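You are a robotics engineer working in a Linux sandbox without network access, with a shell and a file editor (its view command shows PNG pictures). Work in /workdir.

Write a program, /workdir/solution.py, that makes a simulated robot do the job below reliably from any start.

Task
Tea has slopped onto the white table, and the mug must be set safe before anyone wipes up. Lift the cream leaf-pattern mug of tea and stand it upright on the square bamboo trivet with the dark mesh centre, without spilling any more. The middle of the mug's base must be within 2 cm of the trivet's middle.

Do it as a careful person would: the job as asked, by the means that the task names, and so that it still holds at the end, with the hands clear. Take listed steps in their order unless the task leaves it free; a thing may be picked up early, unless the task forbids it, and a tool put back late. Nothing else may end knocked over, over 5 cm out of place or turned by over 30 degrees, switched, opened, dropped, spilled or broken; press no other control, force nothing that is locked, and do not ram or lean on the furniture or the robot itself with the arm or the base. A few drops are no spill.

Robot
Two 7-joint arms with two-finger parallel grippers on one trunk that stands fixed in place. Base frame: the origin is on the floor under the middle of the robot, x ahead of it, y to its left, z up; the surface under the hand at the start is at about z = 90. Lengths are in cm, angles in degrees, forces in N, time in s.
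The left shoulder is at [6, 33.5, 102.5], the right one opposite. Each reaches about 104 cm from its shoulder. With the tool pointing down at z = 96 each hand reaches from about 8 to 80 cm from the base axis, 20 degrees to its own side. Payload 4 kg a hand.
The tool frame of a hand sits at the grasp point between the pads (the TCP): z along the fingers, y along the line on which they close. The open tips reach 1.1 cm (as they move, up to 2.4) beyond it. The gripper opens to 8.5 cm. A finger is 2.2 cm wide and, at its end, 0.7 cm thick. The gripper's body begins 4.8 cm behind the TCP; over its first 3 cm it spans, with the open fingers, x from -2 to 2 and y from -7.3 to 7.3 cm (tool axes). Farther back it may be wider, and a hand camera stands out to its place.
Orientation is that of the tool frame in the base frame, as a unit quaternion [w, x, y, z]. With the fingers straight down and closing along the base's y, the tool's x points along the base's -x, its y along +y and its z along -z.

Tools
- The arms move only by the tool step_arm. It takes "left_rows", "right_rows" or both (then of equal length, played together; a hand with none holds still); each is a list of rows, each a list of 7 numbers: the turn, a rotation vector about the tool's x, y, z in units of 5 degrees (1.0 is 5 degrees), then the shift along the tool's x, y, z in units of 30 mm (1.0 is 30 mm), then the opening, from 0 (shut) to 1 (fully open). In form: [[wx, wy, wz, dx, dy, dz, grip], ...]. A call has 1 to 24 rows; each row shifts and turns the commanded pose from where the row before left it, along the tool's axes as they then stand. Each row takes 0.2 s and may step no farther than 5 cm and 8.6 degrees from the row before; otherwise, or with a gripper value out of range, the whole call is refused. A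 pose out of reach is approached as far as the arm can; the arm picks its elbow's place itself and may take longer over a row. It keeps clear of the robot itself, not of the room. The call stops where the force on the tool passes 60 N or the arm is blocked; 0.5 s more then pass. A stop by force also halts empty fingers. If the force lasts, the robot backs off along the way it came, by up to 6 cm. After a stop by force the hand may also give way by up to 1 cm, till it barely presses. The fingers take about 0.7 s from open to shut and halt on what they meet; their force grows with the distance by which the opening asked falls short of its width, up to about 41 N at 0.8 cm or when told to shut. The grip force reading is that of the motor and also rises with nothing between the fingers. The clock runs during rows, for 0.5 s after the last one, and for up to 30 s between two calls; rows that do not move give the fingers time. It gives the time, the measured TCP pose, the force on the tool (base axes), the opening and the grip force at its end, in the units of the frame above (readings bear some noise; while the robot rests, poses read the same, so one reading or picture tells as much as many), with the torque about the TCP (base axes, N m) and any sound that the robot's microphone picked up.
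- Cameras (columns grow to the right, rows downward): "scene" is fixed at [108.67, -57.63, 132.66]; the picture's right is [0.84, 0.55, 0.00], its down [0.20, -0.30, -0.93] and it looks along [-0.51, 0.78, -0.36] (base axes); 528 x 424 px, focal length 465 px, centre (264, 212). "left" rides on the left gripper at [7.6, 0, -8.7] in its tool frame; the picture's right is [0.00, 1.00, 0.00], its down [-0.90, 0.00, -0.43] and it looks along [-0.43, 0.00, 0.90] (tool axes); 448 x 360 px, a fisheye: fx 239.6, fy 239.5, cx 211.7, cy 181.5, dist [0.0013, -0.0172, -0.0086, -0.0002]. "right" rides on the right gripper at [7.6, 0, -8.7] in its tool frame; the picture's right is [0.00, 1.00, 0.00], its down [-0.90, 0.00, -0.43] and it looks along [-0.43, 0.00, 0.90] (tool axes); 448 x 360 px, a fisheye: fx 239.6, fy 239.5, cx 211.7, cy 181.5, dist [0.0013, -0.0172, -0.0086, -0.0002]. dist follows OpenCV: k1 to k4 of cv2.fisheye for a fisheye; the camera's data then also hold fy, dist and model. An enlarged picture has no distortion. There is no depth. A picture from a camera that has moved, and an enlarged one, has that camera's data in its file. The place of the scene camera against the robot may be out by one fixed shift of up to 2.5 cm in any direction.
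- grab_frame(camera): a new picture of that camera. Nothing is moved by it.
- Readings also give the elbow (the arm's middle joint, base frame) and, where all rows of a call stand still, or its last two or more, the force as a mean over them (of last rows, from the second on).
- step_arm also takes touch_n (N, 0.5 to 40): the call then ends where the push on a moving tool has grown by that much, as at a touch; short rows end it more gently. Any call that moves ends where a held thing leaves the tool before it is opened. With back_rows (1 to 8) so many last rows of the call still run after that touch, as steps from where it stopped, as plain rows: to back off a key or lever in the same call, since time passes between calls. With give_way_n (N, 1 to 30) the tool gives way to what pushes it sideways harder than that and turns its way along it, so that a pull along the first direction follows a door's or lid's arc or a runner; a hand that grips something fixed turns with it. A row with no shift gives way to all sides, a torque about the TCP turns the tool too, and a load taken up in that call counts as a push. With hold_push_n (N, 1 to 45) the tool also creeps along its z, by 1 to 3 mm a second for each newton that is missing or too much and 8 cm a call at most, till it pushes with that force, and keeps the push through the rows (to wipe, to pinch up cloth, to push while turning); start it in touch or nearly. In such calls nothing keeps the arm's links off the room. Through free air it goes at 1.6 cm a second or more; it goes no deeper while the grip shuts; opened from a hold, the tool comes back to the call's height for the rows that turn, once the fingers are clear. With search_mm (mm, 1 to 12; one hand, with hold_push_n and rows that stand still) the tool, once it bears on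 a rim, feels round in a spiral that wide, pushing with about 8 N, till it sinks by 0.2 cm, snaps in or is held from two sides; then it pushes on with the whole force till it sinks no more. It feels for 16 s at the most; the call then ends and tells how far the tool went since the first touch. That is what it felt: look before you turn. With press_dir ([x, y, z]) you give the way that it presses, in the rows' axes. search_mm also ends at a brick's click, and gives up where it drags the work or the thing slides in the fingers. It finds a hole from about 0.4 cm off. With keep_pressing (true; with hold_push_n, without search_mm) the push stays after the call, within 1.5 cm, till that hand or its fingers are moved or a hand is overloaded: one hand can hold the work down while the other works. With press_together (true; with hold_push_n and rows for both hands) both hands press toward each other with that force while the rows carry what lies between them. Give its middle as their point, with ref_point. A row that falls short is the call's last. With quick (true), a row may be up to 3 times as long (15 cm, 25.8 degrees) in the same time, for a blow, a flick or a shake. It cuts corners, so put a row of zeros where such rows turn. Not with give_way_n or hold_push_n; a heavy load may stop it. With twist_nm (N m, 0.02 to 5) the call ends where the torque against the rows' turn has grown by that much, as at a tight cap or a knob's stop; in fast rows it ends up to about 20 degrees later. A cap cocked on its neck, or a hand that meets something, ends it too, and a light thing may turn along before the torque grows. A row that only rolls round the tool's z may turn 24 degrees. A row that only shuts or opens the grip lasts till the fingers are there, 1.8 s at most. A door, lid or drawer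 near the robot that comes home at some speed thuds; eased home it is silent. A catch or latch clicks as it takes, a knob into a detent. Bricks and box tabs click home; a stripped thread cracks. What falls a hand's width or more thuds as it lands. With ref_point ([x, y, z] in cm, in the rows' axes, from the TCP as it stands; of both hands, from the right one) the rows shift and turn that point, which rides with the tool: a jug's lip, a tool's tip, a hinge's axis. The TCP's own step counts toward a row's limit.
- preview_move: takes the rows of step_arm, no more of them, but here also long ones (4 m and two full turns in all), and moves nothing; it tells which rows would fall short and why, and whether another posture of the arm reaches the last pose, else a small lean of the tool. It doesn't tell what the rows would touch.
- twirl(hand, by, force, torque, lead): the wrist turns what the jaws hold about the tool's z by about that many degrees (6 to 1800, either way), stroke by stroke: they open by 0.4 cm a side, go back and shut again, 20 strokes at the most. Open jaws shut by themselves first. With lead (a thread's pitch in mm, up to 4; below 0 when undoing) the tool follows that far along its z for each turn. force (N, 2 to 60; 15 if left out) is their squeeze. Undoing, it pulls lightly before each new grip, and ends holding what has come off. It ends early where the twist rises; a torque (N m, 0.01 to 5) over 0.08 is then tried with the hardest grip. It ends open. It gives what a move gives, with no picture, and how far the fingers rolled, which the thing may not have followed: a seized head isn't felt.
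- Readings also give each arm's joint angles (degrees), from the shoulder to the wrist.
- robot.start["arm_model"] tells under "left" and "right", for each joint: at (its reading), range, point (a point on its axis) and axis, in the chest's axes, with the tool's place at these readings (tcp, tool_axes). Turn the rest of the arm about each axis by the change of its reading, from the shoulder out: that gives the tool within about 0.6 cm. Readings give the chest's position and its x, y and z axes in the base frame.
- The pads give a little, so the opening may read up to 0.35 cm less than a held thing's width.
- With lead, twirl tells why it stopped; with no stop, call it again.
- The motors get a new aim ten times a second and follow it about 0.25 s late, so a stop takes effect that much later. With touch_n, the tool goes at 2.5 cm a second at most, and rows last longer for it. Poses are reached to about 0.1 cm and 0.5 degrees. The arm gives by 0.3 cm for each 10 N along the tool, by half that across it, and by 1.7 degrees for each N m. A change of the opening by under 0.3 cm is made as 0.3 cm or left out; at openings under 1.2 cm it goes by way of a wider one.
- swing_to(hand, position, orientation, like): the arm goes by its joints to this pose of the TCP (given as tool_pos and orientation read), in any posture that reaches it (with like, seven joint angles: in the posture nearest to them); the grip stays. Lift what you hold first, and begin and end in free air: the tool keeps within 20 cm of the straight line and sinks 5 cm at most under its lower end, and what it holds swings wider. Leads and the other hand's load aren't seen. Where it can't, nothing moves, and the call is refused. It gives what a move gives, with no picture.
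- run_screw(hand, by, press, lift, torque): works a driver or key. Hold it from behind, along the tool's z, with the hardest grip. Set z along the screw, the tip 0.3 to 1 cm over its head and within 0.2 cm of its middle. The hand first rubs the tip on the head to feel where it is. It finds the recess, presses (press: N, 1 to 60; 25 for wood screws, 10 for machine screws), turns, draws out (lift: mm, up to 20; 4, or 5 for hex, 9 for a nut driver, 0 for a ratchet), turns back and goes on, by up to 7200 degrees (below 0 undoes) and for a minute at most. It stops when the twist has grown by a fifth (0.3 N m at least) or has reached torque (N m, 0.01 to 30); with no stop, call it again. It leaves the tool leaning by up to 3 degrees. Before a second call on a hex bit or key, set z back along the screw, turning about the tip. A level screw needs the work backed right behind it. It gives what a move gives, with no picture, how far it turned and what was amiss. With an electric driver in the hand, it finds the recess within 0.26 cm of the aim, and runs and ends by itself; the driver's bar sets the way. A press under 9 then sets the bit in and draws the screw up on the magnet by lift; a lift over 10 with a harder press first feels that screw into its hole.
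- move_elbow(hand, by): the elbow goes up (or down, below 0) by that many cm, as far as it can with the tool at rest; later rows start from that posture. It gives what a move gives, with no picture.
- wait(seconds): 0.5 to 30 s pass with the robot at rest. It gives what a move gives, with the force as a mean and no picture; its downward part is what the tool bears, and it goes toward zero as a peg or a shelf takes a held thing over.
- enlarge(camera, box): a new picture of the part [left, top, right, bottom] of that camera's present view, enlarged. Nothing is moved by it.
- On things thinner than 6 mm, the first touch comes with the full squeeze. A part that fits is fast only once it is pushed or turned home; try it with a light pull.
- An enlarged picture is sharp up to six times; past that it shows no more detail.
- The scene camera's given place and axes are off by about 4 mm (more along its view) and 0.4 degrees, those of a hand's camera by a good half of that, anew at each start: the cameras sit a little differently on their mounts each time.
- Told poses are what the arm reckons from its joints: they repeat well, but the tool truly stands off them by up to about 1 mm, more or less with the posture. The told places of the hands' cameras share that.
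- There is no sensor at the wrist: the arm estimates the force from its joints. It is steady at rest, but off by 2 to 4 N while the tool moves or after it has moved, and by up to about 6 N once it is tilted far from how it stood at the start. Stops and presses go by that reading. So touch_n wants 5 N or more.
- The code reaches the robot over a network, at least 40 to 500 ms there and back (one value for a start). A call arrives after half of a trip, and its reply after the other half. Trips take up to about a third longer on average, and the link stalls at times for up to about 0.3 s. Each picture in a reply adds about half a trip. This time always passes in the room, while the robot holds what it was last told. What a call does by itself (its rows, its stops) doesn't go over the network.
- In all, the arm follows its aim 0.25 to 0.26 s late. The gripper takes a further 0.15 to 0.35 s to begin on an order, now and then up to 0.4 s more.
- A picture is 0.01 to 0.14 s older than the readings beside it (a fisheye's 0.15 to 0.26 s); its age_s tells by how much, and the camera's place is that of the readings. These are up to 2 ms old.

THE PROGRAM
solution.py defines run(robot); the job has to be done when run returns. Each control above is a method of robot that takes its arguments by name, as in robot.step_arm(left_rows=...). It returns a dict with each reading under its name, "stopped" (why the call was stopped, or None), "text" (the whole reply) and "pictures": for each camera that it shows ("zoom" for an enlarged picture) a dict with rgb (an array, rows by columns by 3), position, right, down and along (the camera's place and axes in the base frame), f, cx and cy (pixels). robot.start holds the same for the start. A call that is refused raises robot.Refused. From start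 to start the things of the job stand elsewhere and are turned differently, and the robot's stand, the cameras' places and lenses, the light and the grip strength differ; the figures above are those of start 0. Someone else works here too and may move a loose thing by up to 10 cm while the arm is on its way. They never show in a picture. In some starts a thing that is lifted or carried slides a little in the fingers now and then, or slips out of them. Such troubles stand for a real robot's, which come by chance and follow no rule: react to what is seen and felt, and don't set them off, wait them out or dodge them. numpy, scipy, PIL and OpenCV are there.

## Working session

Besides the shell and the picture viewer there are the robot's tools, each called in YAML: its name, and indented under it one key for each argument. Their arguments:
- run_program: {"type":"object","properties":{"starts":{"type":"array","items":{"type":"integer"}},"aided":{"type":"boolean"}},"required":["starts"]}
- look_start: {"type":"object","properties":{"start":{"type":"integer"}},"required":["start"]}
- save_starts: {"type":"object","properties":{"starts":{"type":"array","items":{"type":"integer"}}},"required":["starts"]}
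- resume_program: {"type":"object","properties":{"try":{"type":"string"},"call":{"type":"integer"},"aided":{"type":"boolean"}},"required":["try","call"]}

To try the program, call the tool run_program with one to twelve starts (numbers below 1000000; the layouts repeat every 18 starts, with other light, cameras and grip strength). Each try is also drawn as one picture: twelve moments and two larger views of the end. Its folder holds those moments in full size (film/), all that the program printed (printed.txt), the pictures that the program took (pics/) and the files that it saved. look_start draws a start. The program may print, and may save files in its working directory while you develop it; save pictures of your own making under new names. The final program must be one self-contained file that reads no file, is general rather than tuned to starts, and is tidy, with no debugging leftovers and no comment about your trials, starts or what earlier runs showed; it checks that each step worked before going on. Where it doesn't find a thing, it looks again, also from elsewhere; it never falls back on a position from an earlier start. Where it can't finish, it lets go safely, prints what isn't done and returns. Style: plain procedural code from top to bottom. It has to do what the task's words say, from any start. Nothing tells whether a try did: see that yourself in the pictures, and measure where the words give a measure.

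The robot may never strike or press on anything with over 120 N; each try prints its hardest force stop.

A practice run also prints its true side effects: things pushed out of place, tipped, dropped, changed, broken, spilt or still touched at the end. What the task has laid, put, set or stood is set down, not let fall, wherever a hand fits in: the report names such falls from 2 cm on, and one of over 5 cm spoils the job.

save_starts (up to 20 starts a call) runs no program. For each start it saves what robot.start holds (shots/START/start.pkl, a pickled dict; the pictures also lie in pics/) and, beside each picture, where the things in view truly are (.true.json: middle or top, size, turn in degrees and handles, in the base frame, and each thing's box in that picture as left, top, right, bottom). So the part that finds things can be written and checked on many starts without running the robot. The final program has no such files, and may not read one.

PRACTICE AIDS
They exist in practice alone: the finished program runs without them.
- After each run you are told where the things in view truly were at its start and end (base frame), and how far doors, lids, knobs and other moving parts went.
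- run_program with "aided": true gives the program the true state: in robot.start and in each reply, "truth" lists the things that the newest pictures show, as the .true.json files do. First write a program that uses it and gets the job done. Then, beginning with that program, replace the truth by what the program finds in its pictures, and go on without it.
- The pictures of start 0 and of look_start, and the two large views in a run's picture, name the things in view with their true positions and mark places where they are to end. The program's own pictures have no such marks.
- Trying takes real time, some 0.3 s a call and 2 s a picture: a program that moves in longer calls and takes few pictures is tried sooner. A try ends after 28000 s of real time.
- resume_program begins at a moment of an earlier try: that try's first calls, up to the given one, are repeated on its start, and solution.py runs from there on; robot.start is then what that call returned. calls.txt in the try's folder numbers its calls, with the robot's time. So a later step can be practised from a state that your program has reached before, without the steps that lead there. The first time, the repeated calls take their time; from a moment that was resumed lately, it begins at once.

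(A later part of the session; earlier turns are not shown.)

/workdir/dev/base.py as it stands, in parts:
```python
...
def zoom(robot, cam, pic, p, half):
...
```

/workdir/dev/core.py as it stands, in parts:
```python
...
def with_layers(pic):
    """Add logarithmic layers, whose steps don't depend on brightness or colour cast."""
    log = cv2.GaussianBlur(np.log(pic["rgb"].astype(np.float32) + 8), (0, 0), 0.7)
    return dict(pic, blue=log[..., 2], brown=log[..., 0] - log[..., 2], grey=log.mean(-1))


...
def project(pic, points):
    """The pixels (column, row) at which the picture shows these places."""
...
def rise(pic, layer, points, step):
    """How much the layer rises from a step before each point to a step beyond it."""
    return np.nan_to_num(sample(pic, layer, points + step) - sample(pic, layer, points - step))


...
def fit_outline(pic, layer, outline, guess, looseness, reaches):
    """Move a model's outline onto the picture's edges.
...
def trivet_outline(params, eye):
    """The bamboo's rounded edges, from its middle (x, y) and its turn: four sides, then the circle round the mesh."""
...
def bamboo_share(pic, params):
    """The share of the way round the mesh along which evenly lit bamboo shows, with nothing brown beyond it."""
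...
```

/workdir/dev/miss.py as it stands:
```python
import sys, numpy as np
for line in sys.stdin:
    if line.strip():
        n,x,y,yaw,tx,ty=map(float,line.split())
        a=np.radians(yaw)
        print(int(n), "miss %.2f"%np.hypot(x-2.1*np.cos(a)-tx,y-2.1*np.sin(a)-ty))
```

run_program:
  starts: [900009,900010,900011,900012,900013,900014,900015,900016,900017]
  aided: false

```text
start 900009: the program ran to its end; ended at 150 s after 80 calls; force stops 0; side effects: none; picture: runs/032_start900009/film.png
truly, at the start (base frame, cm): leaf pattern mug middle [56.2, -23.6, 94.7], turned 57.0 degrees; bamboo trivet top [92.7, -8.8, 90.9], turned 94.0 degrees; paper napkin middle [65.0, -44.2, 91.2], its own corners [[65.3, -32.1, 91.1], [53.2, -41.8, 91.2], [64.6, -56.2, 91.0], [76.8, -46.6, 91.2]], 100% lying open; paper napkin middle [65.3, -44.3, 91.5], its own corners [[65.2, -32.8, 93.2], [53.4, -42.2, 91.4], [65.3, -56.3, 91.4], [77.1, -46.3, 91.5]], 100% lying open; paper napkin middle [65.2, -44.0, 90.8], its own corners [[65.3, -32.0, 90.8], [53.3, -41.9, 90.8], [65.0, -56.1, 90.7], [77.0, -46.2, 90.8]], 100% lying open; paper napkin middle [65.6, -44.3, 91.3], its own corners [[65.4, -32.3, 91.3], [53.7, -42.4, 91.3], [65.8, -56.3, 91.2], [77.5, -46.2, 91.3]], 100% lying open; paper napkin middle [65.2, -43.9, 90.3], its own corners [[65.4, -31.9, 90.3], [53.4, -41.6, 90.3], [65.0, -55.9, 90.1], [77.0, -46.1, 90.3]], 100% lying open; paper napkin middle [65.5, -44.5, 90.9], its own corners [[65.2, -32.4, 90.9], [53.6, -42.7, 90.9], [65.7, -56.5, 90.8], [77.4, -46.2, 90.9]], 100% lying open; paper napkin middle [65.2, -44.4, 90.4], its own corners [[65.6, -32.3, 90.4], [53.4, -42.0, 90.4], [64.9, -56.4, 90.2], [77.0, -46.7,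 90.4]], 100% lying open; paper napkin middle [65.4, -44.5, 90.7], its own corners [[65.3, -32.5, 90.7], [53.6, -42.7, 90.6], [65.6, -56.6, 90.5], [77.3, -46.4, 90.7]], 100% lying open; paper napkin middle [65.3, -44.0, 90.1], its own corners [[65.0, -32.0, 90.1], [53.4, -42.3, 90.0], [65.6, -56.1, 89.9], [77.2, -45.8, 90.1]], 100% lying open
truly, at the end (base frame, cm): leaf pattern mug middle [94.5, -7.8, 95.6], turned 23.0 degrees; bamboo trivet top [92.7, -8.8, 90.9], turned 94.0 degrees
Done: the mug stands 0.2 cm from the trivet's middle.

start 900010: the program ran to its end; ended at 104 s after 70 calls; force stops 0; side effects: none; picture: runs/032_start900010/film.png
truly, at the start (base frame, cm): leaf pattern mug middle [49.0, -14.2, 94.7], turned 57.0 degrees; bamboo trivet top [71.7, 5.2, 90.9], turned -44.0 degrees; paper napkin middle [65.0, -44.2, 91.2], its own corners [[65.3, -32.1, 91.1], [53.2, -41.8, 91.2], [64.6, -56.2, 91.0], [76.8, -46.6, 91.2]], 100% lying open; paper napkin middle [65.3, -44.3, 91.5], its own corners [[65.2, -32.8, 93.2], [53.4, -42.2, 91.4], [65.3, -56.3, 91.4], [77.1, -46.3, 91.5]], 100% lying open; paper napkin middle [65.2, -44.0, 90.8], its own corners [[65.3, -32.0, 90.8], [53.3, -41.9, 90.8], [65.0, -56.1, 90.7], [77.0, -46.2, 90.8]], 100% lying open; paper napkin middle [65.6, -44.3, 91.3], its own corners [[65.4, -32.3, 91.3], [53.7, -42.4, 91.3], [65.8, -56.3, 91.2], [77.5, -46.2, 91.3]], 100% lying open; paper napkin middle [65.2, -43.9, 90.3], its own corners [[65.4, -31.9, 90.3], [53.4, -41.6, 90.3], [65.0, -55.9, 90.1], [77.0, -46.1, 90.3]], 100% lying open; paper napkin middle [65.2, -44.4, 90.4], its own corners [[65.6, -32.3, 90.4], [53.4, -42.0, 90.4], [64.9, -56.4, 90.2], [77.0, -46.7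, 90.4]], 100% lying open; paper napkin middle [65.3, -44.0, 90.1], its own corners [[65.0, -32.0, 90.1], [53.4, -42.3, 90.0], [65.6, -56.1, 89.9], [77.2, -45.8, 90.1]], 100% lying open
truly, at the end (base frame, cm): leaf pattern mug middle [73.2, 6.4, 95.6], turned 32.0 degrees; bamboo trivet top [71.7, 5.3, 90.9], turned -44.0 degrees
Done: the mug stands 0.1 cm from the trivet's middle.

start 900011: the program ran to its end; ended at 123 s after 80 calls; force stops 0; side effects: none; picture: runs/032_start900011/film.png
truly, at the start (base frame, cm): leaf pattern mug middle [86.1, -21.3, 94.7], turned 102.0 degrees; bamboo trivet top [73.5, 17.4, 90.9], turned 129.0 degrees; small table bin middle [50.5, 43.5, 96.5], turned -90.0 degrees; bamboo trivet middle [73.6, 17.4, 90.4], turned 134.0 degrees
truly, at the end (base frame, cm): leaf pattern mug middle [73.2, 19.3, 95.6], turned 100.0 degrees; bamboo trivet top [73.4, 17.4, 90.9], turned 129.0 degrees; small table bin middle [50.5, 43.5, 96.5], turned -90.0 degrees
Done: the mug stands 0.1 cm from the trivet's middle.

start 900012: the program ran to its end; ended at 111 s after 79 calls; force stops 0; side effects: none; picture: runs/032_start900012/film.png
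truly, at the start (base frame, cm): leaf pattern mug middle [56.9, -19.9, 94.7], turned 57.0 degrees; bamboo trivet top [84.3, 10.6, 90.9], turned 82.0 degrees
truly, at the end (base frame, cm): leaf pattern mug middle [86.1, 11.6, 95.6], turned 40.0 degrees; bamboo trivet top [84.3, 10.6, 90.9], turned 82.0 degrees
Done: the mug stands 0.3 cm from the trivet's middle.

start 900013: the program ran to its end; ended at 124 s after 79 calls; force stops 0; side effects: none; picture: runs/032_start900013/film.png
truly, at the start (base frame, cm): leaf pattern mug middle [72.3, -18.2, 94.7], turned 102.0 degrees; bamboo trivet top [76.6, 23.8, 90.9], turned 140.0 degrees; bamboo trivet middle [76.7, 23.8, 90.4], turned 144.0 degrees
truly, at the end (base frame, cm): leaf pattern mug middle [76.2, 25.6, 95.6], turned 103.0 degrees; bamboo trivet top [76.6, 23.8, 90.9], turned 140.0 degrees
Done: the mug stands 0.1 cm from the trivet's middle.

start 900014: the program ran to its end; ended at 116 s after 71 calls; force stops 0; side effects: none; picture: runs/032_start900014/film.png
truly, at the start (base frame, cm): leaf pattern mug middle [68.0, 4.9, 94.7], turned 57.0 degrees; bamboo trivet top [93.9, -2.1, 90.9], turned -4.0 degrees; paper napkin middle [61.4, -47.7, 91.2], its own corners [[61.8, -35.7, 91.1], [49.7, -45.3, 91.2], [61.1, -59.7, 91.0], [73.2, -50.1, 91.2]], 100% lying open; paper napkin middle [61.7, -47.8, 91.5], its own corners [[61.7, -36.3, 93.2], [49.9, -45.8, 91.4], [61.7, -59.8, 91.4], [73.6, -49.8, 91.5]], 100% lying open; paper napkin middle [61.6, -47.6, 90.8], its own corners [[61.8, -35.6, 90.8], [49.8, -45.4, 90.8], [61.5, -59.6, 90.7], [73.5, -49.8, 90.8]], 100% lying open; paper napkin middle [62.1, -47.8, 91.3], its own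 corners [[61.9, -35.8, 91.3], [50.2, -46.0, 91.3], [62.2, -59.9, 91.2], [73.9, -49.7, 91.3]], 100% lying open; paper napkin middle [61.7, -47.4, 90.3], its own corners [[61.9, -35.4, 90.3], [49.8, -45.2, 90.3], [61.5, -59.4, 90.1], [73.5, -49.7, 90.3]], 100% lying open; paper napkin middle [61.8, -47.9, 90.5], its own corners [[61.9, -35.8, 90.5], [50.0, -45.7, 90.5], [61.8, -59.9, 90.4], [73.7, -50.0, 90.5]], 100% lying open; paper napkin middle [61.7, -47.9, 90.4], its own corners [[62.0, -35.9, 90.4], [49.9, -45.5, 90.4], [61.4, -59.9, 90.2], [73.5, -50.3, 90.4]], 100% lying open; paper napkin middle [61.7, -47.6, 90.1], its own corners [[61.5, -35.6, 90.1], [49.8, -45.8, 90.0], [62.0, -59.6, 89.9], [73.6, -49.3, 90.1]], 100% lying open; paper napkin middle [62.0, -47.6, 90.2], its own corners [[61.8, -35.6, 90.2], [50.1, -45.8, 90.1], [62.2, -59.7, 90.0], [73.9, -49.5, 90.2]], 100% lying open
truly, at the end (base frame, cm): leaf pattern mug middle [95.5, -1.2, 95.6], turned 29.0 degrees; bamboo trivet top [94.0, -2.1, 90.9], turned -4.0 degrees
Done: the mug stands 0.2 cm from the trivet's middle.

start 900015: the program ran to its end; ended at 157 s after 102 calls; force stops 0; side effects: none; picture: runs/032_start900015/film.png
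truly, at the start (base frame, cm): leaf pattern mug middle [69.5, -13.8, 94.7], turned 57.0 degrees; bamboo trivet top [93.8, 5.8, 90.9], turned -42.0 degrees
truly, at the end (base frame, cm): leaf pattern mug middle [94.6, 6.7, 95.6], turned 44.0 degrees; bamboo trivet top [93.8, 5.8, 90.9], turned -42.0 degrees
The fingers have slid on the mug; setting the mug down for a new grip.
Done: the mug stands 0.9 cm from the trivet's middle.

start 900016: the program ran to its end; ended at 110 s after 63 calls; force stops 0; side effects: none; picture: runs/032_start900016/film.png
truly, at the start (base frame, cm): leaf pattern mug middle [80.1, -21.8, 94.7], turned 57.0 degrees; bamboo trivet top [60.2, -16.5, 90.9], turned -140.0 degrees; bamboo trivet middle [60.2, -16.4, 90.4], turned -136.0 degrees; paper napkin middle [68.5, -47.7, 91.2], its own corners [[68.9, -35.7, 91.1], [56.7, -45.3, 91.2], [68.2, -59.7, 91.0], [80.3, -50.1, 91.2]], 100% lying open; paper napkin middle [68.8, -47.8, 91.5], its own corners [[68.8, -36.3, 93.2], [57.0, -45.7, 91.4], [68.8, -59.8, 91.4], [80.6, -49.8, 91.5]], 100% lying open; paper napkin middle [68.7, -47.6, 90.8], its own corners [[68.9, -35.6, 90.8], [56.9, -45.4, 90.8], [68.6, -59.6, 90.7], [80.5, -49.8, 90.8]], 100% lying open; paper napkin middle [69.1, -47.8, 91.3], its own corners [[69.0, -35.8, 91.3], [57.3, -46.0, 91.3], [69.3, -59.9, 91.2], [81.0, -49.7, 91.3]], 100% lying open; paper napkin middle [68.7, -47.4, 90.3], its own corners [[69.0, -35.4, 90.3], [56.9, -45.2, 90.3], [68.5, -59.4, 90.1], [80.6, -49.7, 90.3]], 100% lying open; paper napkin middle [68.8, -47.9, 90.4], its own corners [[69.1, -35.9, 90.4], [57.0, -45.5, 90.4], [68.4, -59.9, 90.2], [80.6, -50.3, 90.4]], 100% lying open; paper napkin middle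 [68.8, -47.6, 90.1], its own corners [[68.5, -35.5, 90.1], [56.9, -45.8, 90.0], [69.1, -59.6, 89.9], [80.7, -49.3, 90.1]], 100% lying open
truly, at the end (base frame, cm): leaf pattern mug middle [61.0, -14.7, 95.6], turned 71.0 degrees; bamboo trivet top [60.2, -16.5, 90.9], turned -140.0 degrees
Done: the mug stands 0.2 cm from the trivet's middle.

start 900017: the program ran to its end; ended at 94 s after 74 calls; force stops 0; side effects: none; picture: runs/032_start900017/film.png
truly, at the start (base frame, cm): leaf pattern mug middle [72.5, 7.8, 94.7], turned 57.0 degrees; bamboo trivet top [86.8, 24.5, 90.9], turned 10.0 degrees
truly, at the end (base frame, cm): leaf pattern mug middle [87.8, 26.1, 95.6], turned 55.0 degrees; bamboo trivet top [86.9, 24.5, 90.9], turned 10.0 degrees
Done: the mug stands 0.1 cm from the trivet's middle.
```

```bash
cd /workdir; python3 dev/miss.py <<'EOF'
900000 98.0 21.1 54 97.1 19.4
900001 81.0 8.8 24 79.3 7.8
900002 96.8 -6.0 50 95.7 -7.4
900003 89.0 -3.2 35 88.1 -4.9
900004 99.4 -5.0 11 98.5 -5.6
900005 85.0 -19.9 4 83.2 -20.1
900006 84.0 14.8 42 82.9 13.8
900007 89.1 15.7 56 88.6 14.0
900008 77.7 8.6 23 76.1 7.8
900009 94.5 -7.8 23 92.7 -8.8
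900010 73.2 6.4 32 71.7 5.3
900011 73.2 19.3 100 73.4 17.4
900012 86.1 11.6 40 84.3 10.6
900013 76.2 25.6 103 76.6 23.8
900014 95.5 -1.2 29 94.0 -2.1
900015 94.6 6.7 44 93.8 5.8
900016 61.0 -14.7 71 60.2 -16.5
900017 87.8 26.1 55 86.9 24.5
EOF
awk '{printf "%s:%s:%s ", $1,$2,$4}' runs/031_start900003/calls.txt | fold -w 220; echo
python3 - <<'EOF'
from PIL import Image, ImageDraw
import glob
ds=sorted(glob.glob('/workdir/runs/031_*')+glob.glob('/workdir/runs/032_*'))
W,H=332,266
sheet=Image.new('RGB',(W*6,H*3))
for i,d in enumerate(ds):
    im=Image.open(d+'/film.png').convert('RGB').crop((71,600,569,1000)).resize((W,H))
    ImageDraw.Draw(im).text((4,4),d.split('_')[-1],fill='red')
    sheet.paste(im,(i%6*W,i//6*H))
sheet.save('/workdir/dev/ends_031_032.png')
EOF
```

```text
900000 miss 0.33
900001 miss 0.26
900002 miss 0.33
900003 miss 0.96
900004 miss 1.18
900005 miss 0.30
900006 miss 0.61
900007 miss 0.68
900008 miss 0.33
900009 miss 0.22
900010 miss 0.28
900011 miss 0.24
900012 miss 0.40
900013 miss 0.26
900014 miss 0.36
900015 miss 0.90
900016 miss 0.22
900017 miss 0.33
1:3.9:swing_to 2:5.9:step_arm 3:18.2:swing_to 4:18.4:grab_frame 5:18.6:grab_frame 6:18.9:enlarge 7:19.2:enlarge 8:19.5:enlarge 9:19.8:enlarge 10:20.1:enlarge 11:20.5:enlarge 12:26.8:swing_to 13:29.5:move_elbow 14:29.7:pr
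eview_move 15:32.7:step_arm 16:32.9:grab_frame 17:38.5:step_arm 18:39.8:step_arm 19:39.9:grab_frame 20:45.5:step_arm 21:46.4:step_arm 22:46.5:grab_frame 23:48.4:step_arm 24:50.8:step_arm 25:51.0:grab_frame 26:51.2:grab_f
rame 27:51.5:enlarge 28:55.9:step_arm 29:56.1:grab_frame 30:56.3:grab_frame 31:56.6:enlarge 32:56.9:enlarge 33:61.4:step_arm 34:61.5:grab_frame 35:61.8:grab_frame 36:62.0:enlarge 37:62.4:enlarge 38:62.7:enlarge 39:63.0:e
nlarge 40:63.4:enlarge 41:67.8:step_arm 42:68.1:grab_frame 43:68.3:grab_frame 44:68.6:enlarge 45:73.1:step_arm 46:73.2:grab_frame 47:73.6:grab_frame 48:73.9:enlarge 49:74.2:enlarge 50:78.7:step_arm 51:78.8:grab_frame 52:
79.1:grab_frame 53:79.3:enlarge 54:79.7:enlarge 55:80.0:enlarge 56:80.3:enlarge 57:80.6:enlarge 58:80.9:enlarge 59:84.2:step_arm 60:84.3:grab_frame 61:84.6:grab_frame 62:84.8:enlarge 63:85.2:enlarge 64:88.4:step_arm 65:8
8.5:grab_frame 66:88.8:grab_frame 67:89.0:enlarge 68:89.3:enlarge 69:92.5:step_arm 70:92.6:grab_frame 71:92.9:grab_frame 72:93.2:enlarge 73:93.5:enlarge 74:93.8:enlarge 75:94.0:enlarge 76:94.4:enlarge 77:98.0:step_arm 78
:98.1:grab_frame 79:98.4:grab_frame 80:98.7:enlarge 81:99.0:enlarge 82:99.3:enlarge 83:99.6:enlarge 84:99.9:enlarge 85:104.7:step_arm 86:107.0:step_arm 87:109.2:step_arm 88:113.0:step_arm 89:116.3:step_arm 90:123.3:swing
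_to 91:123.5:grab_frame 92:123.7:grab_frame 93:124.1:enlarge 94:124.3:enlarge 95:124.7:enlarge 96:125.0:enlarge 97:129.6:swing_to 98:131.0:move_elbow 99:131.2:preview_move 100:134.4:step_arm 101:134.6:grab_frame 102:140.
3:step_arm 103:141.5:step_arm 104:141.7:grab_frame 105:147.3:step_arm 106:148.2:step_arm 107:148.3:grab_frame 108:150.2:step_arm 109:152.8:step_arm 110:152.9:grab_frame 111:153.2:grab_frame 112:153.5:enlarge 113:153.9:en
large 114:154.3:enlarge 115:156.6:step_arm 116:156.8:grab_frame 117:157.0:grab_frame 118:157.3:enlarge 119:157.6:enlarge 120:159.2:step_arm 121:159.3:grab_frame 122:159.6:grab_frame 123:159.8:enlarge 124:160.1:enlarge 12
5:164.5:step_arm 126:166.6:step_arm 127:168.6:step_arm 128:172.4:step_arm 129:175.7:step_arm 130:181.5:swing_to 131:181.6:grab_frame 132:181.8:grab_frame 133:182.2:enlarge 134:182.5:enlarge 135:182.8:enlarge 136:183.1:en
large 137:183.4:enlarge 138:183.7:enlarge 139:186.8:swing_to 140:189.8:swing_to 141:189.9:grab_frame 142:190.1:grab_frame 143:190.5:enlarge 144:190.8:enlarge 145:191.1:enlarge 146:191.4:enlarge 147:191.7:enlarge 148:192.
0:enlarge 149:192.3:enlarge 
```

View /workdir/runs/031_start900003/film.png

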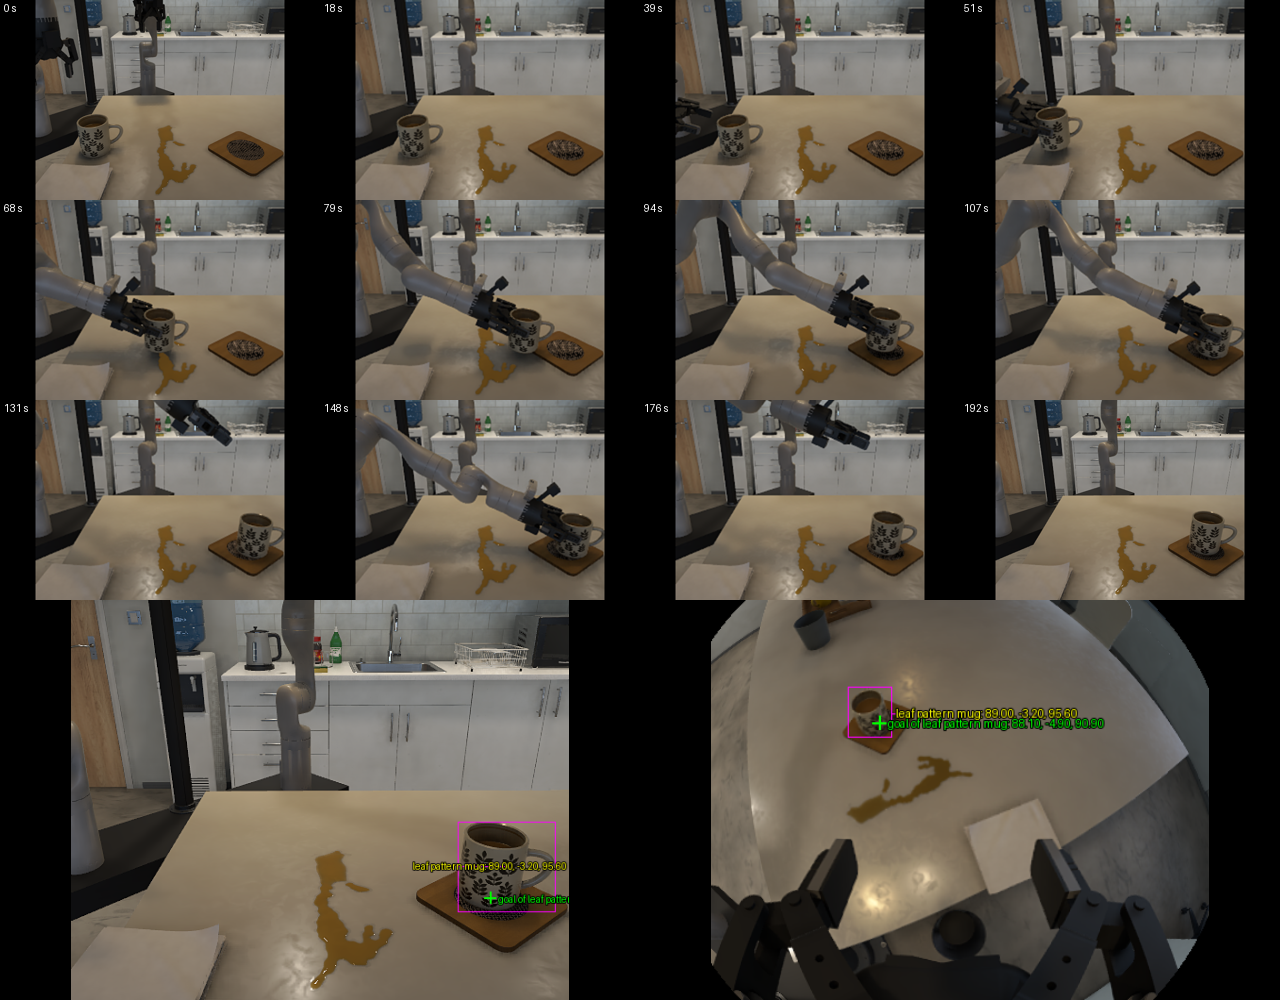

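View /workdir/dev/ends_031_032.png

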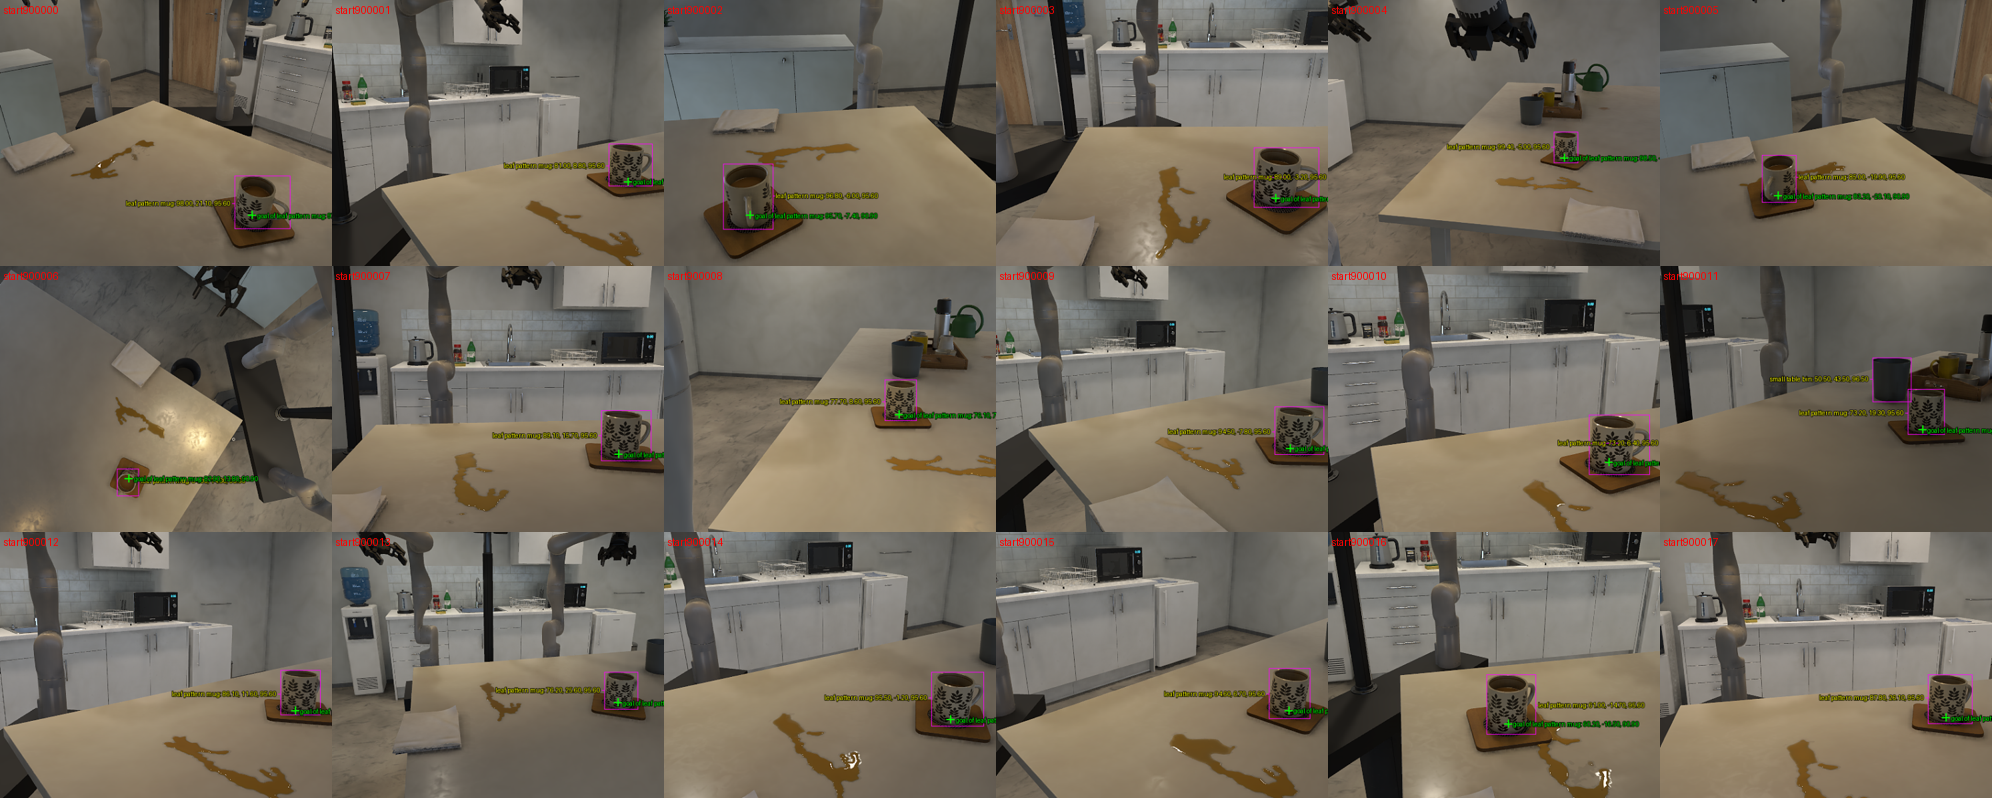

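```bash
cd /workdir; cat dev/core.py dev/tail.py > solution.py; ls runs/031_start900003/pics | head -80 | tr '\n' ' '
```

```text
000_left.json 000_left.png 000_right.json 000_right.png 000_scene.json 000_scene.png 006_left.json 006_left.png 007_right.json 007_right.png 008_zoom.json 008_zoom.png 009_zoom.json 009_zoom.png 010_zoom.json 010_zoom.png 011_zoom.json 011_zoom.png 012_zoom.json 012_zoom.png 013_zoom.json 013_zoom.png 020_right.json 020_right.png 024_right.json 024_right.png 028_right.json 028_right.png 032_right.json 032_right.png 033_left.json 033_left.png 034_zoom.json 034_zoom.png 037_right.json 037_right.png 038_left.json 038_left.png 039_zoom.json 039_zoom.png 040_zoom.json 040_zoom.png 043_right.json 043_right.png 044_left.json 044_left.png 045_zoom.json 045_zoom.png 046_zoom.json 046_zoom.png 047_zoom.json 047_zoom.png 048_zoom.json 048_zoom.png 049_zoom.json 049_zoom.png 052_right.json 052_right.png 053_left.json 053_left.png 054_zoom.json 054_zoom.png 057_right.json 057_right.png 058_left.json 058_left.png 059_zoom.json 059_zoom.png 060_zoom.json 060_zoom.png 063_right.json 063_right.png 064_left.json 064_left.png 065_zoom.json 065_zoom.png 066_zoom.json 066_zoom.png 067_zoom.json 067_zoom.png 
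```

run_program:
  starts: [900003]
  aided: true

```text
start 900003: the program ran to its end; ended at 172 s after 133 calls; force stops 0; side effects: none; picture: runs/033_start900003/film.png
truly, at the start (base frame, cm): leaf pattern mug middle [58.9, -32.1, 94.7], turned 57.0 degrees; bamboo trivet top [88.1, -5.0, 90.9], turned 168.0 degrees; paper napkin middle [68.5, -47.7, 91.2], its own corners [[68.9, -35.7, 91.1], [56.7, -45.3, 91.2], [68.1, -59.7, 91.0], [80.3, -50.1, 91.2]], 100% lying open; paper napkin middle [68.8, -47.8, 91.5], its own corners [[68.8, -36.3, 93.2], [57.0, -45.8, 91.4], [68.8, -59.8, 91.4], [80.6, -49.8, 91.5]], 100% lying open; paper napkin middle [68.7, -47.6, 90.8], its own corners [[68.8, -35.6, 90.8], [56.9, -45.4, 90.8], [68.6, -59.6, 90.7], [80.5, -49.8, 90.8]], 100% lying open; paper napkin middle [69.1, -47.8, 91.3], its own corners [[69.0, -35.8, 91.3], [57.3, -46.0, 91.3], [69.3, -59.9, 91.2], [81.0, -49.7, 91.3]], 100% lying open; paper napkin middle [69.1, -47.9, 91.0], its own corners [[69.1, -35.9, 91.0], [57.3, -45.8, 91.0], [69.1, -59.9, 90.9], [81.0, -50.0, 91.0]], 100% lying open; paper napkin middle [68.7, -47.4, 90.3], its own corners [[68.9, -35.4, 90.3], [56.9, -45.2, 90.3], [68.5, -59.4, 90.1], [80.6, -49.7, 90.3]], 100% lying open; paper napkin middle [68.9, -47.9, 90.5], its own corners [[69.0, -35.8, 90.5], [57.1, -45.7, 90.5], [68.8, -59.9, 90.4], [80.8, -50.0, 90.5]], 100% lying open
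truly, at the end (base frame, cm): leaf pattern mug middle [89.3, -3.3, 95.6], turned 30.0 degrees; bamboo trivet top [88.1, -4.9, 90.9], turned 168.0 degrees
The fingers have slid on the mug; setting the mug down for a new grip.
Done: the mug stands 0.3 cm from the trivet's middle.
```

```bash
cd /workdir; cp dev/final_v3.py solution.py; python3 dev/rep.py '033_*' v | cut -c1-150
```

```text
033_start900003 t=169.2 elbow>=128 stops=4
  survey mug err [ 0.3 -0.8  0.0] handle err 9 trivet err [ 0.9 -0.2] true miss 41.9
  plan right (20, 3.0, 0, 54) hd 52->29 to [89.0 -5.2 90.9] True
    step_arm t=31.0 [ 52.0 -42.5 108.4] F[0.4 0.3 2.6] w8.5 mug[ 57.8 -33.9  99.4] tilt 0 yaw 57.0 hd 52 
      look [ 0.0  0.2 -0.0] tilt 0.4 q 0.00
    step_arm t=36.9 [ 52.8 -40.2  99.5] F[1.5 0.3 3.6] w8.5 mug[ 57.8 -33.9  99.4] tilt 0 yaw 57.0 hd 53 
    step_arm t=38.1 [ 52.9 -40.1  99.3] F[1.7 0.3 3.3] w8.5 mug[ 57.8 -33.9  99.4] tilt 0 yaw 57.0 hd 53 
      look [ 0.0  0.3 -0.1] tilt 0.6 q 0.00
    step_arm t=43.8 [ 57.7 -33.8  96.3] F[-1.3 -0.2  3.0] w8.5 mug[ 57.8 -33.9  99.4] tilt 0 yaw 57.0 hd 53 
    step_arm t=44.7 [ 57.7 -33.8  96.3] F[-1.3 -0.2  3.1] w8.5 mug[ 57.8 -33.9  99.4] tilt 0 yaw 57.0 hd 53 
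      look [ 0.0  0.2 -0.0] tilt 0.4 q 0.00
    step_arm t=46.7 [ 57.7 -33.8  96.4] F[-1.0  0.5  3.4] w8.07 mug[ 57.7 -33.8  99.4] tilt 0 yaw 56.0 hd 52 
    step_arm t=48.9 [ 57.7 -33.8  98.5] F[ 0.4  1.8 -4.6] w8.11 mug[ 57.6 -34.0  99.6] tilt 0 yaw 57.0 hd 52 
      look [ 0.1  0.2 -0.0] tilt 0.7 q 0.00
      trivet [0.6 0.9]
    step_arm t=53.4 [ 57.7 -33.8  98.3] F[ 1.0  1.6 -1.1] w8.11 mug[ 57.6 -34.1  99.4] tilt 0 yaw 57.0 hd 52 stopped in row 8 (right hand): the force 
    step_arm t=55.3 [ 57.7 -33.8  98.3] F[ 0.1  2.0 -1.7] w8.11 mug[ 57.6 -34.0  99.4] tilt 0 yaw 57.0 hd 52 stopped in row 6 (right hand): the force 
    step_arm t=56.4 [ 57.7 -33.8  98.3] F[0.5 2.0 1.2] w8.5 mug[ 57.6 -34.0  99.4] tilt 0 yaw 57.0 hd 52 
    step_arm t=60.2 [ 52.8 -40.1 101.2] F[1.5 0.3 0.4] w8.5 mug[ 57.6 -34.0  99.4] tilt 0 yaw 57.0 hd 52 
    step_arm t=63.2 [ 52.8 -40.1 120.0] F[ 2.0 -0.4 -0.1] w8.5 mug[ 57.6 -34.0  99.4] tilt 0 yaw 57.0 hd 52 
    swing_to t=67.8 [ 40.0 -43.0 135.1] F[0.4 2.9 0.6] w8.5 mug[ 57.6 -34.0  99.4] tilt 0 yaw 57.0 hd 40 
  survey mug err [0.0 0.2 0.0] handle err 9 trivet err [0.1 0.5] true miss 42.1
    swing_to t=76.0 [ 51.5 -41.7 120.4] F[2.4 1.8 0.1] w8.5 mug[ 57.6 -34.0  99.4] tilt 0 yaw 57.0 hd 52 
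    move_elbow t=78.0 [ 51.5 -41.7 120.4] F[ 0.2 -0.5  1.3] w8.5 mug[ 57.6 -34.0  99.4] tilt 0 yaw 57.0 hd 52 
  plan right (20, 3.0, 0, 54) hd 52->29 to [88.2 -4.5 90.9] True
    step_arm t=81.3 [ 51.5 -41.7 108.4] F[ 0.8 -0.1  2.6] w8.5 mug[ 57.6 -34.0  99.4] tilt 0 yaw 57.0 hd 53 
      look [ 0.1  0.1 -0.0] tilt 1.1 q 0.00
    step_arm t=87.1 [ 52.6 -40.4  99.6] F[ 1.5 -0.8  1.9] w8.5 mug[ 57.6 -34.0  99.4] tilt 0 yaw 57.0 hd 52 
    step_arm t=88.3 [ 52.6 -40.4  99.3] F[ 1.1 -1.5  2.3] w8.5 mug[ 57.6 -34.0  99.4] tilt 0 yaw 57.0 hd 52 
      look [ 0.1  0.1 -0.0] tilt 0.6 q 0.00
    step_arm t=94.1 [ 57.5 -33.9  96.3] F[ 0.6 -1.4  1.5] w8.5 mug[ 57.6 -34.0  99.4] tilt 0 yaw 57.0 hd 53 
    step_arm t=95.0 [ 57.5 -33.9  96.3] F[ 0.4 -1.4  1.5] w8.5 mug[ 57.6 -34.0  99.4] tilt 0 yaw 57.0 hd 52 
      look [ 0.1  0.1 -0.1] tilt 0.6 q 0.00
    step_arm t=97.0 [ 57.5 -33.9  96.3] F[ 1.2 -1.0  1.8] w8.07 mug[ 57.5 -33.9  99.4] tilt 0 yaw 57.0 hd 52 
    step_arm t=99.2 [ 57.5 -33.9  98.5] F[ 1.2  1.1 -5.4] w8.07 mug[ 57.6 -33.9 101.6] tilt 0 yaw 57.0 hd 52 
      look [ 0.1  0.1 -0.1] tilt 0.3 q 0.00
      trivet [0.6 0.9]
    step_arm t=105.7 [ 61.9 -29.7  98.6] F[-0.2 -0.7 -5.1] w8.07 mug[ 61.9 -29.7 101.7] tilt 0 yaw 55.0 hd 49 
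      look [ 0.1  0.2 -0.1] tilt 0.8 q 0.00
      trivet [0.5 0.7]
    step_arm t=112.3 [ 66.3 -25.5  98.6] F[ 0.3  0.3 -3.7] w8.07 mug[ 66.3 -25.5 101.6] tilt 1 yaw 51.0 hd 46 
      look [ 0.2  0.1 -0.0] tilt 0.5 q 0.00
      trivet [0.4 0.6]
    step_arm t=118.7 [ 70.6 -21.4  98.6] F[-1.0  0.4 -5.3] w8.07 mug[ 70.6 -21.5 101.6] tilt 1 yaw 48.0 hd 43 
      look [ 0.2  0.2 -0.0] tilt 0.2 q 0.00
      trivet [ 1.2 -1.0]
    step_arm t=123.8 [ 75.2 -17.6  98.6] F[-0.6 -0.5 -1.5] w8.07 mug[ 75.2 -17.6 101.7] tilt 1 yaw 44.0 hd 40 
      look [ 0.3  0.2 -0.1] tilt 0.3 q 0.00
      trivet [0.3 0.7]
    step_arm t=129.2 [ 79.4 -13.2  98.7] F[-0.5  0.9 -4.6] w8.07 mug[ 79.4 -13.3 101.7] tilt 0 yaw 41.0 hd 36 
      look [ 0.2  0.1 -0.1] tilt 0.2 q 0.00
      trivet [0.3 0.7]
    step_arm t=134.3 [ 81.9 -10.8  98.5] F[ 0.7  0.5 -4.0] w8.07 mug[ 81.9 -10.8 101.6] tilt 0 yaw 39.0 hd 35 
      look [ 0.2  0.1 -0.1] tilt 0.5 q 0.00
      trivet [0.1 0.6]
    step_arm t=139.0 [84.3 -8.2 98.6] F[ 0.0 -0.8 -6.1] w8.07 mug[ 84.3  -8.3 101.7] tilt 1 yaw 37.0 hd 32 
      look [ 0.2  0.1 -0.0] tilt 0.3 q 0.00
      trivet [-0.1  0.8]
    step_arm t=143.1 [86.6 -5.5 98.7] F[ 0.1 -0.2 -4.6] w8.07 mug[ 86.6  -5.6 101.7] tilt 0 yaw 36.0 hd 31 
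      look [ 0.3  0.2 -0.1] tilt 0.1 q 0.00
      trivet [-0.3  0.8]
    step_arm t=146.3 [87.6 -4.3 98.6] F[-0.3  0.9 -5.2] w8.0 mug[ 87.7  -4.4 101.5] tilt 1 yaw 31.0 hd 30 
      look [ 0.3  0.2 -0.1] tilt 0.9 q 0.00
      trivet [-0.2  0.8]
    step_arm t=151.3 [87.6 -4.3 97.4] F[0.4 0.6 0.8] w8.0 mug[ 87.6  -4.4 100.3] tilt 1 yaw 31.0 hd 30 stopped in row 16 (right hand): the force on th
    step_arm t=153.6 [87.6 -4.3 97.4] F[1.5 2.0 2.5] w8.0 mug[ 87.6  -4.3 100.3] tilt 1 yaw 31.0 hd 30 stopped in row 8 (right hand): the force on the
    step_arm t=155.1 [87.6 -4.3 97.4] F[1.5 0.9 2.1] w8.5 mug[ 87.5  -4.3 100.3] tilt 0 yaw 30.0 hd 30 
    step_arm t=158.9 [ 80.7  -8.2 100.4] F[-0.9  1.3  1.7] w8.5 mug[ 87.5  -4.3 100.3] tilt 0 yaw 30.0 hd 29 
    step_arm t=162.2 [ 80.7  -8.2 120.0] F[ 0.4  1.3 -0.5] w8.5 mug[ 87.5  -4.3 100.3] tilt 0 yaw 30.0 hd 29 
    swing_to t=169.2 [ 40.0 -43.0 135.0] F[2.1 0.7 0.0] w8.5 mug[ 87.5  -4.3 100.3] tilt 0 yaw 30.0 hd 40 
  survey mug err [ 1.5 -1.0  0.0] handle err 6 trivet err [ 1.0 -0.8] true miss 0.8
```

```bash
cd /workdir; cat > dev/z3.py <<'EOF'
import sys,glob,json,numpy as np,cv2
sys.path.insert(0,'/workdir/dev')
import core
from core import *
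from PIL import Image, ImageDraw
def load(p):
    j=json.load(open(p[:-4]+'.json')); j={k:(np.array(v) if isinstance(v,list) else v) for k,v in j.items()}
    j['rgb']=np.array(Image.open(p).convert('RGB')); return with_layers(j)
def fit_dbg(pic,guess):
    def outline(params): return trivet_outline(params,pic["position"])
    steps=np.arange(-2.4,2.5,0.4); moves=np.stack(np.meshgrid(steps,steps,0),-1).reshape(-1,1,3); tries=[]
    for turn in range(0,90,5):
        points,_,rising=outline([guess[0],guess[1],turn])
        score=np.clip(rise(pic,"brown",points+moves,0.4*rising),-0.3,0.3).sum(1)
        tries.append((score.max(),*(guess+moves[score.argmax(),0])[:2],turn))
    params,borne=fit_outline(pic,"brown",outline,max(tries)[1:],np.array([3,3,20]),[0.8,0.5,0.3])
    across=outline(params)[2][borne,:2]
    return params,borne,np.linalg.eigvalsh(across.T@across)[0],bamboo_share(pic,params),outline(params)[0]
if __name__=='__main__':
    d=sys.argv[1]; tri=np.array([float(sys.argv[2]),float(sys.argv[3]),90.9]); tiles=[]
    for p in sorted(glob.glob(d+'/pics/*zoom.png')):
        pic=load(p); h,w=pic['grey'].shape; c=project(pic,tri)
        if np.hypot(c[0]-w/2,c[1]-h/2)>0.13*w: continue
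        params,borne,ev,share,pts=fit_dbg(pic,tri+[0.4,-0.3,0])
        cam='L' if pic['position'][1]>10 else 'R'
        txt=f"{p[-12:-9]} {cam} e({params[0]-tri[0]:.1f},{params[1]-tri[1]:.1f}) t{params[2]%90:.0f} sq{borne[:60].sum()} all{borne.sum()} ev{ev:.0f} sh{share:.2f}"
        print(txt)
        im=Image.fromarray(pic['rgb']); dr=ImageDraw.Draw(im)
        for q,b in zip(project(pic,pts),borne): dr.ellipse([q[0]-1.5,q[1]-1.5,q[0]+1.5,q[1]+1.5],fill='lime' if b else 'red')
        im=im.resize((380,380)); ImageDraw.Draw(im).text((3,3),txt,fill='blue'); tiles.append(im)
    n=5; sheet=Image.new('RGB',(380*n,380*((len(tiles)+n-1)//n)))
    for i,t in enumerate(tiles): sheet.paste(t,(i%n*380,i//n*380))
    sheet.save('/workdir/dev/z3.png')
EOF
python3 dev/z3.py runs/031_start900003 88.1 -4.95
```

```text
010 L e(1.2,-1.0) t78 sq20 all41 ev19 sh1.00
013 R e(0.1,0.4) t82 sq30 all60 ev29 sh1.00
034 L e(1.2,-1.1) t78 sq18 all40 ev18 sh1.00
039 L e(1.3,-1.0) t78 sq17 all36 ev15 sh1.00
040 L e(1.2,-1.1) t78 sq17 all36 ev17 sh1.00
045 L e(1.2,-1.0) t78 sq18 all38 ev18 sh1.00
046 L e(1.2,-1.0) t79 sq20 all38 ev18 sh1.00
049 R e(0.4,0.5) t82 sq32 all64 ev29 sh1.00
054 L e(1.2,-1.1) t79 sq17 all36 ev15 sh1.00
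059 L e(1.3,-1.1) t79 sq17 all42 ev21 sh1.00
065 L e(1.2,-1.0) t78 sq19 all37 ev18 sh0.90
066 L e(1.2,-1.0) t78 sq15 all37 ev17 sh0.93
069 R e(0.6,1.7) t84 sq14 all23 ev6 sh0.30
070 R e(0.5,1.5) t84 sq17 all26 ev7 sh0.32
075 L e(1.2,-1.0) t78 sq19 all37 ev17 sh0.70
080 L e(1.0,-0.7) t82 sq31 all36 ev16 sh0.58
086 L e(1.3,-0.9) t79 sq20 all39 ev19 sh0.47
087 L e(1.0,-0.7) t82 sq32 all46 ev19 sh0.48
090 R e(1.6,0.8) t22 sq16 all27 ev10 sh0.53
095 L e(1.3,-0.9) t79 sq14 all27 ev12 sh0.63
096 L e(0.9,-1.3) t83 sq26 all38 ev18 sh0.63
100 R e(0.7,0.3) t41 sq6 all9 ev1 sh0.25
114 L e(0.9,-1.3) t82 sq31 all45 ev21 sh0.52
115 R e(0.1,0.5) t83 sq19 all47 ev21 sh0.68
134 L e(1.0,-0.7) t82 sq34 all41 ev19 sh0.70
135 L e(1.3,-1.2) t77 sq15 all34 ev17 sh0.63
141 L e(1.0,-0.7) t82 sq31 all43 ev19 sh0.57
146 L e(1.0,-0.7) t82 sq32 all40 ev18 sh0.58
160 L e(1.2,-1.1) t78 sq18 all32 ev14 sh0.70
161 L e(1.2,-1.1) t78 sq20 all36 ev16 sh0.67
171 L e(0.7,-1.1) t83 sq24 all32 ev13 sh0.82
175 R e(0.1,0.3) t83 sq28 all53 ev18 sh0.87
```

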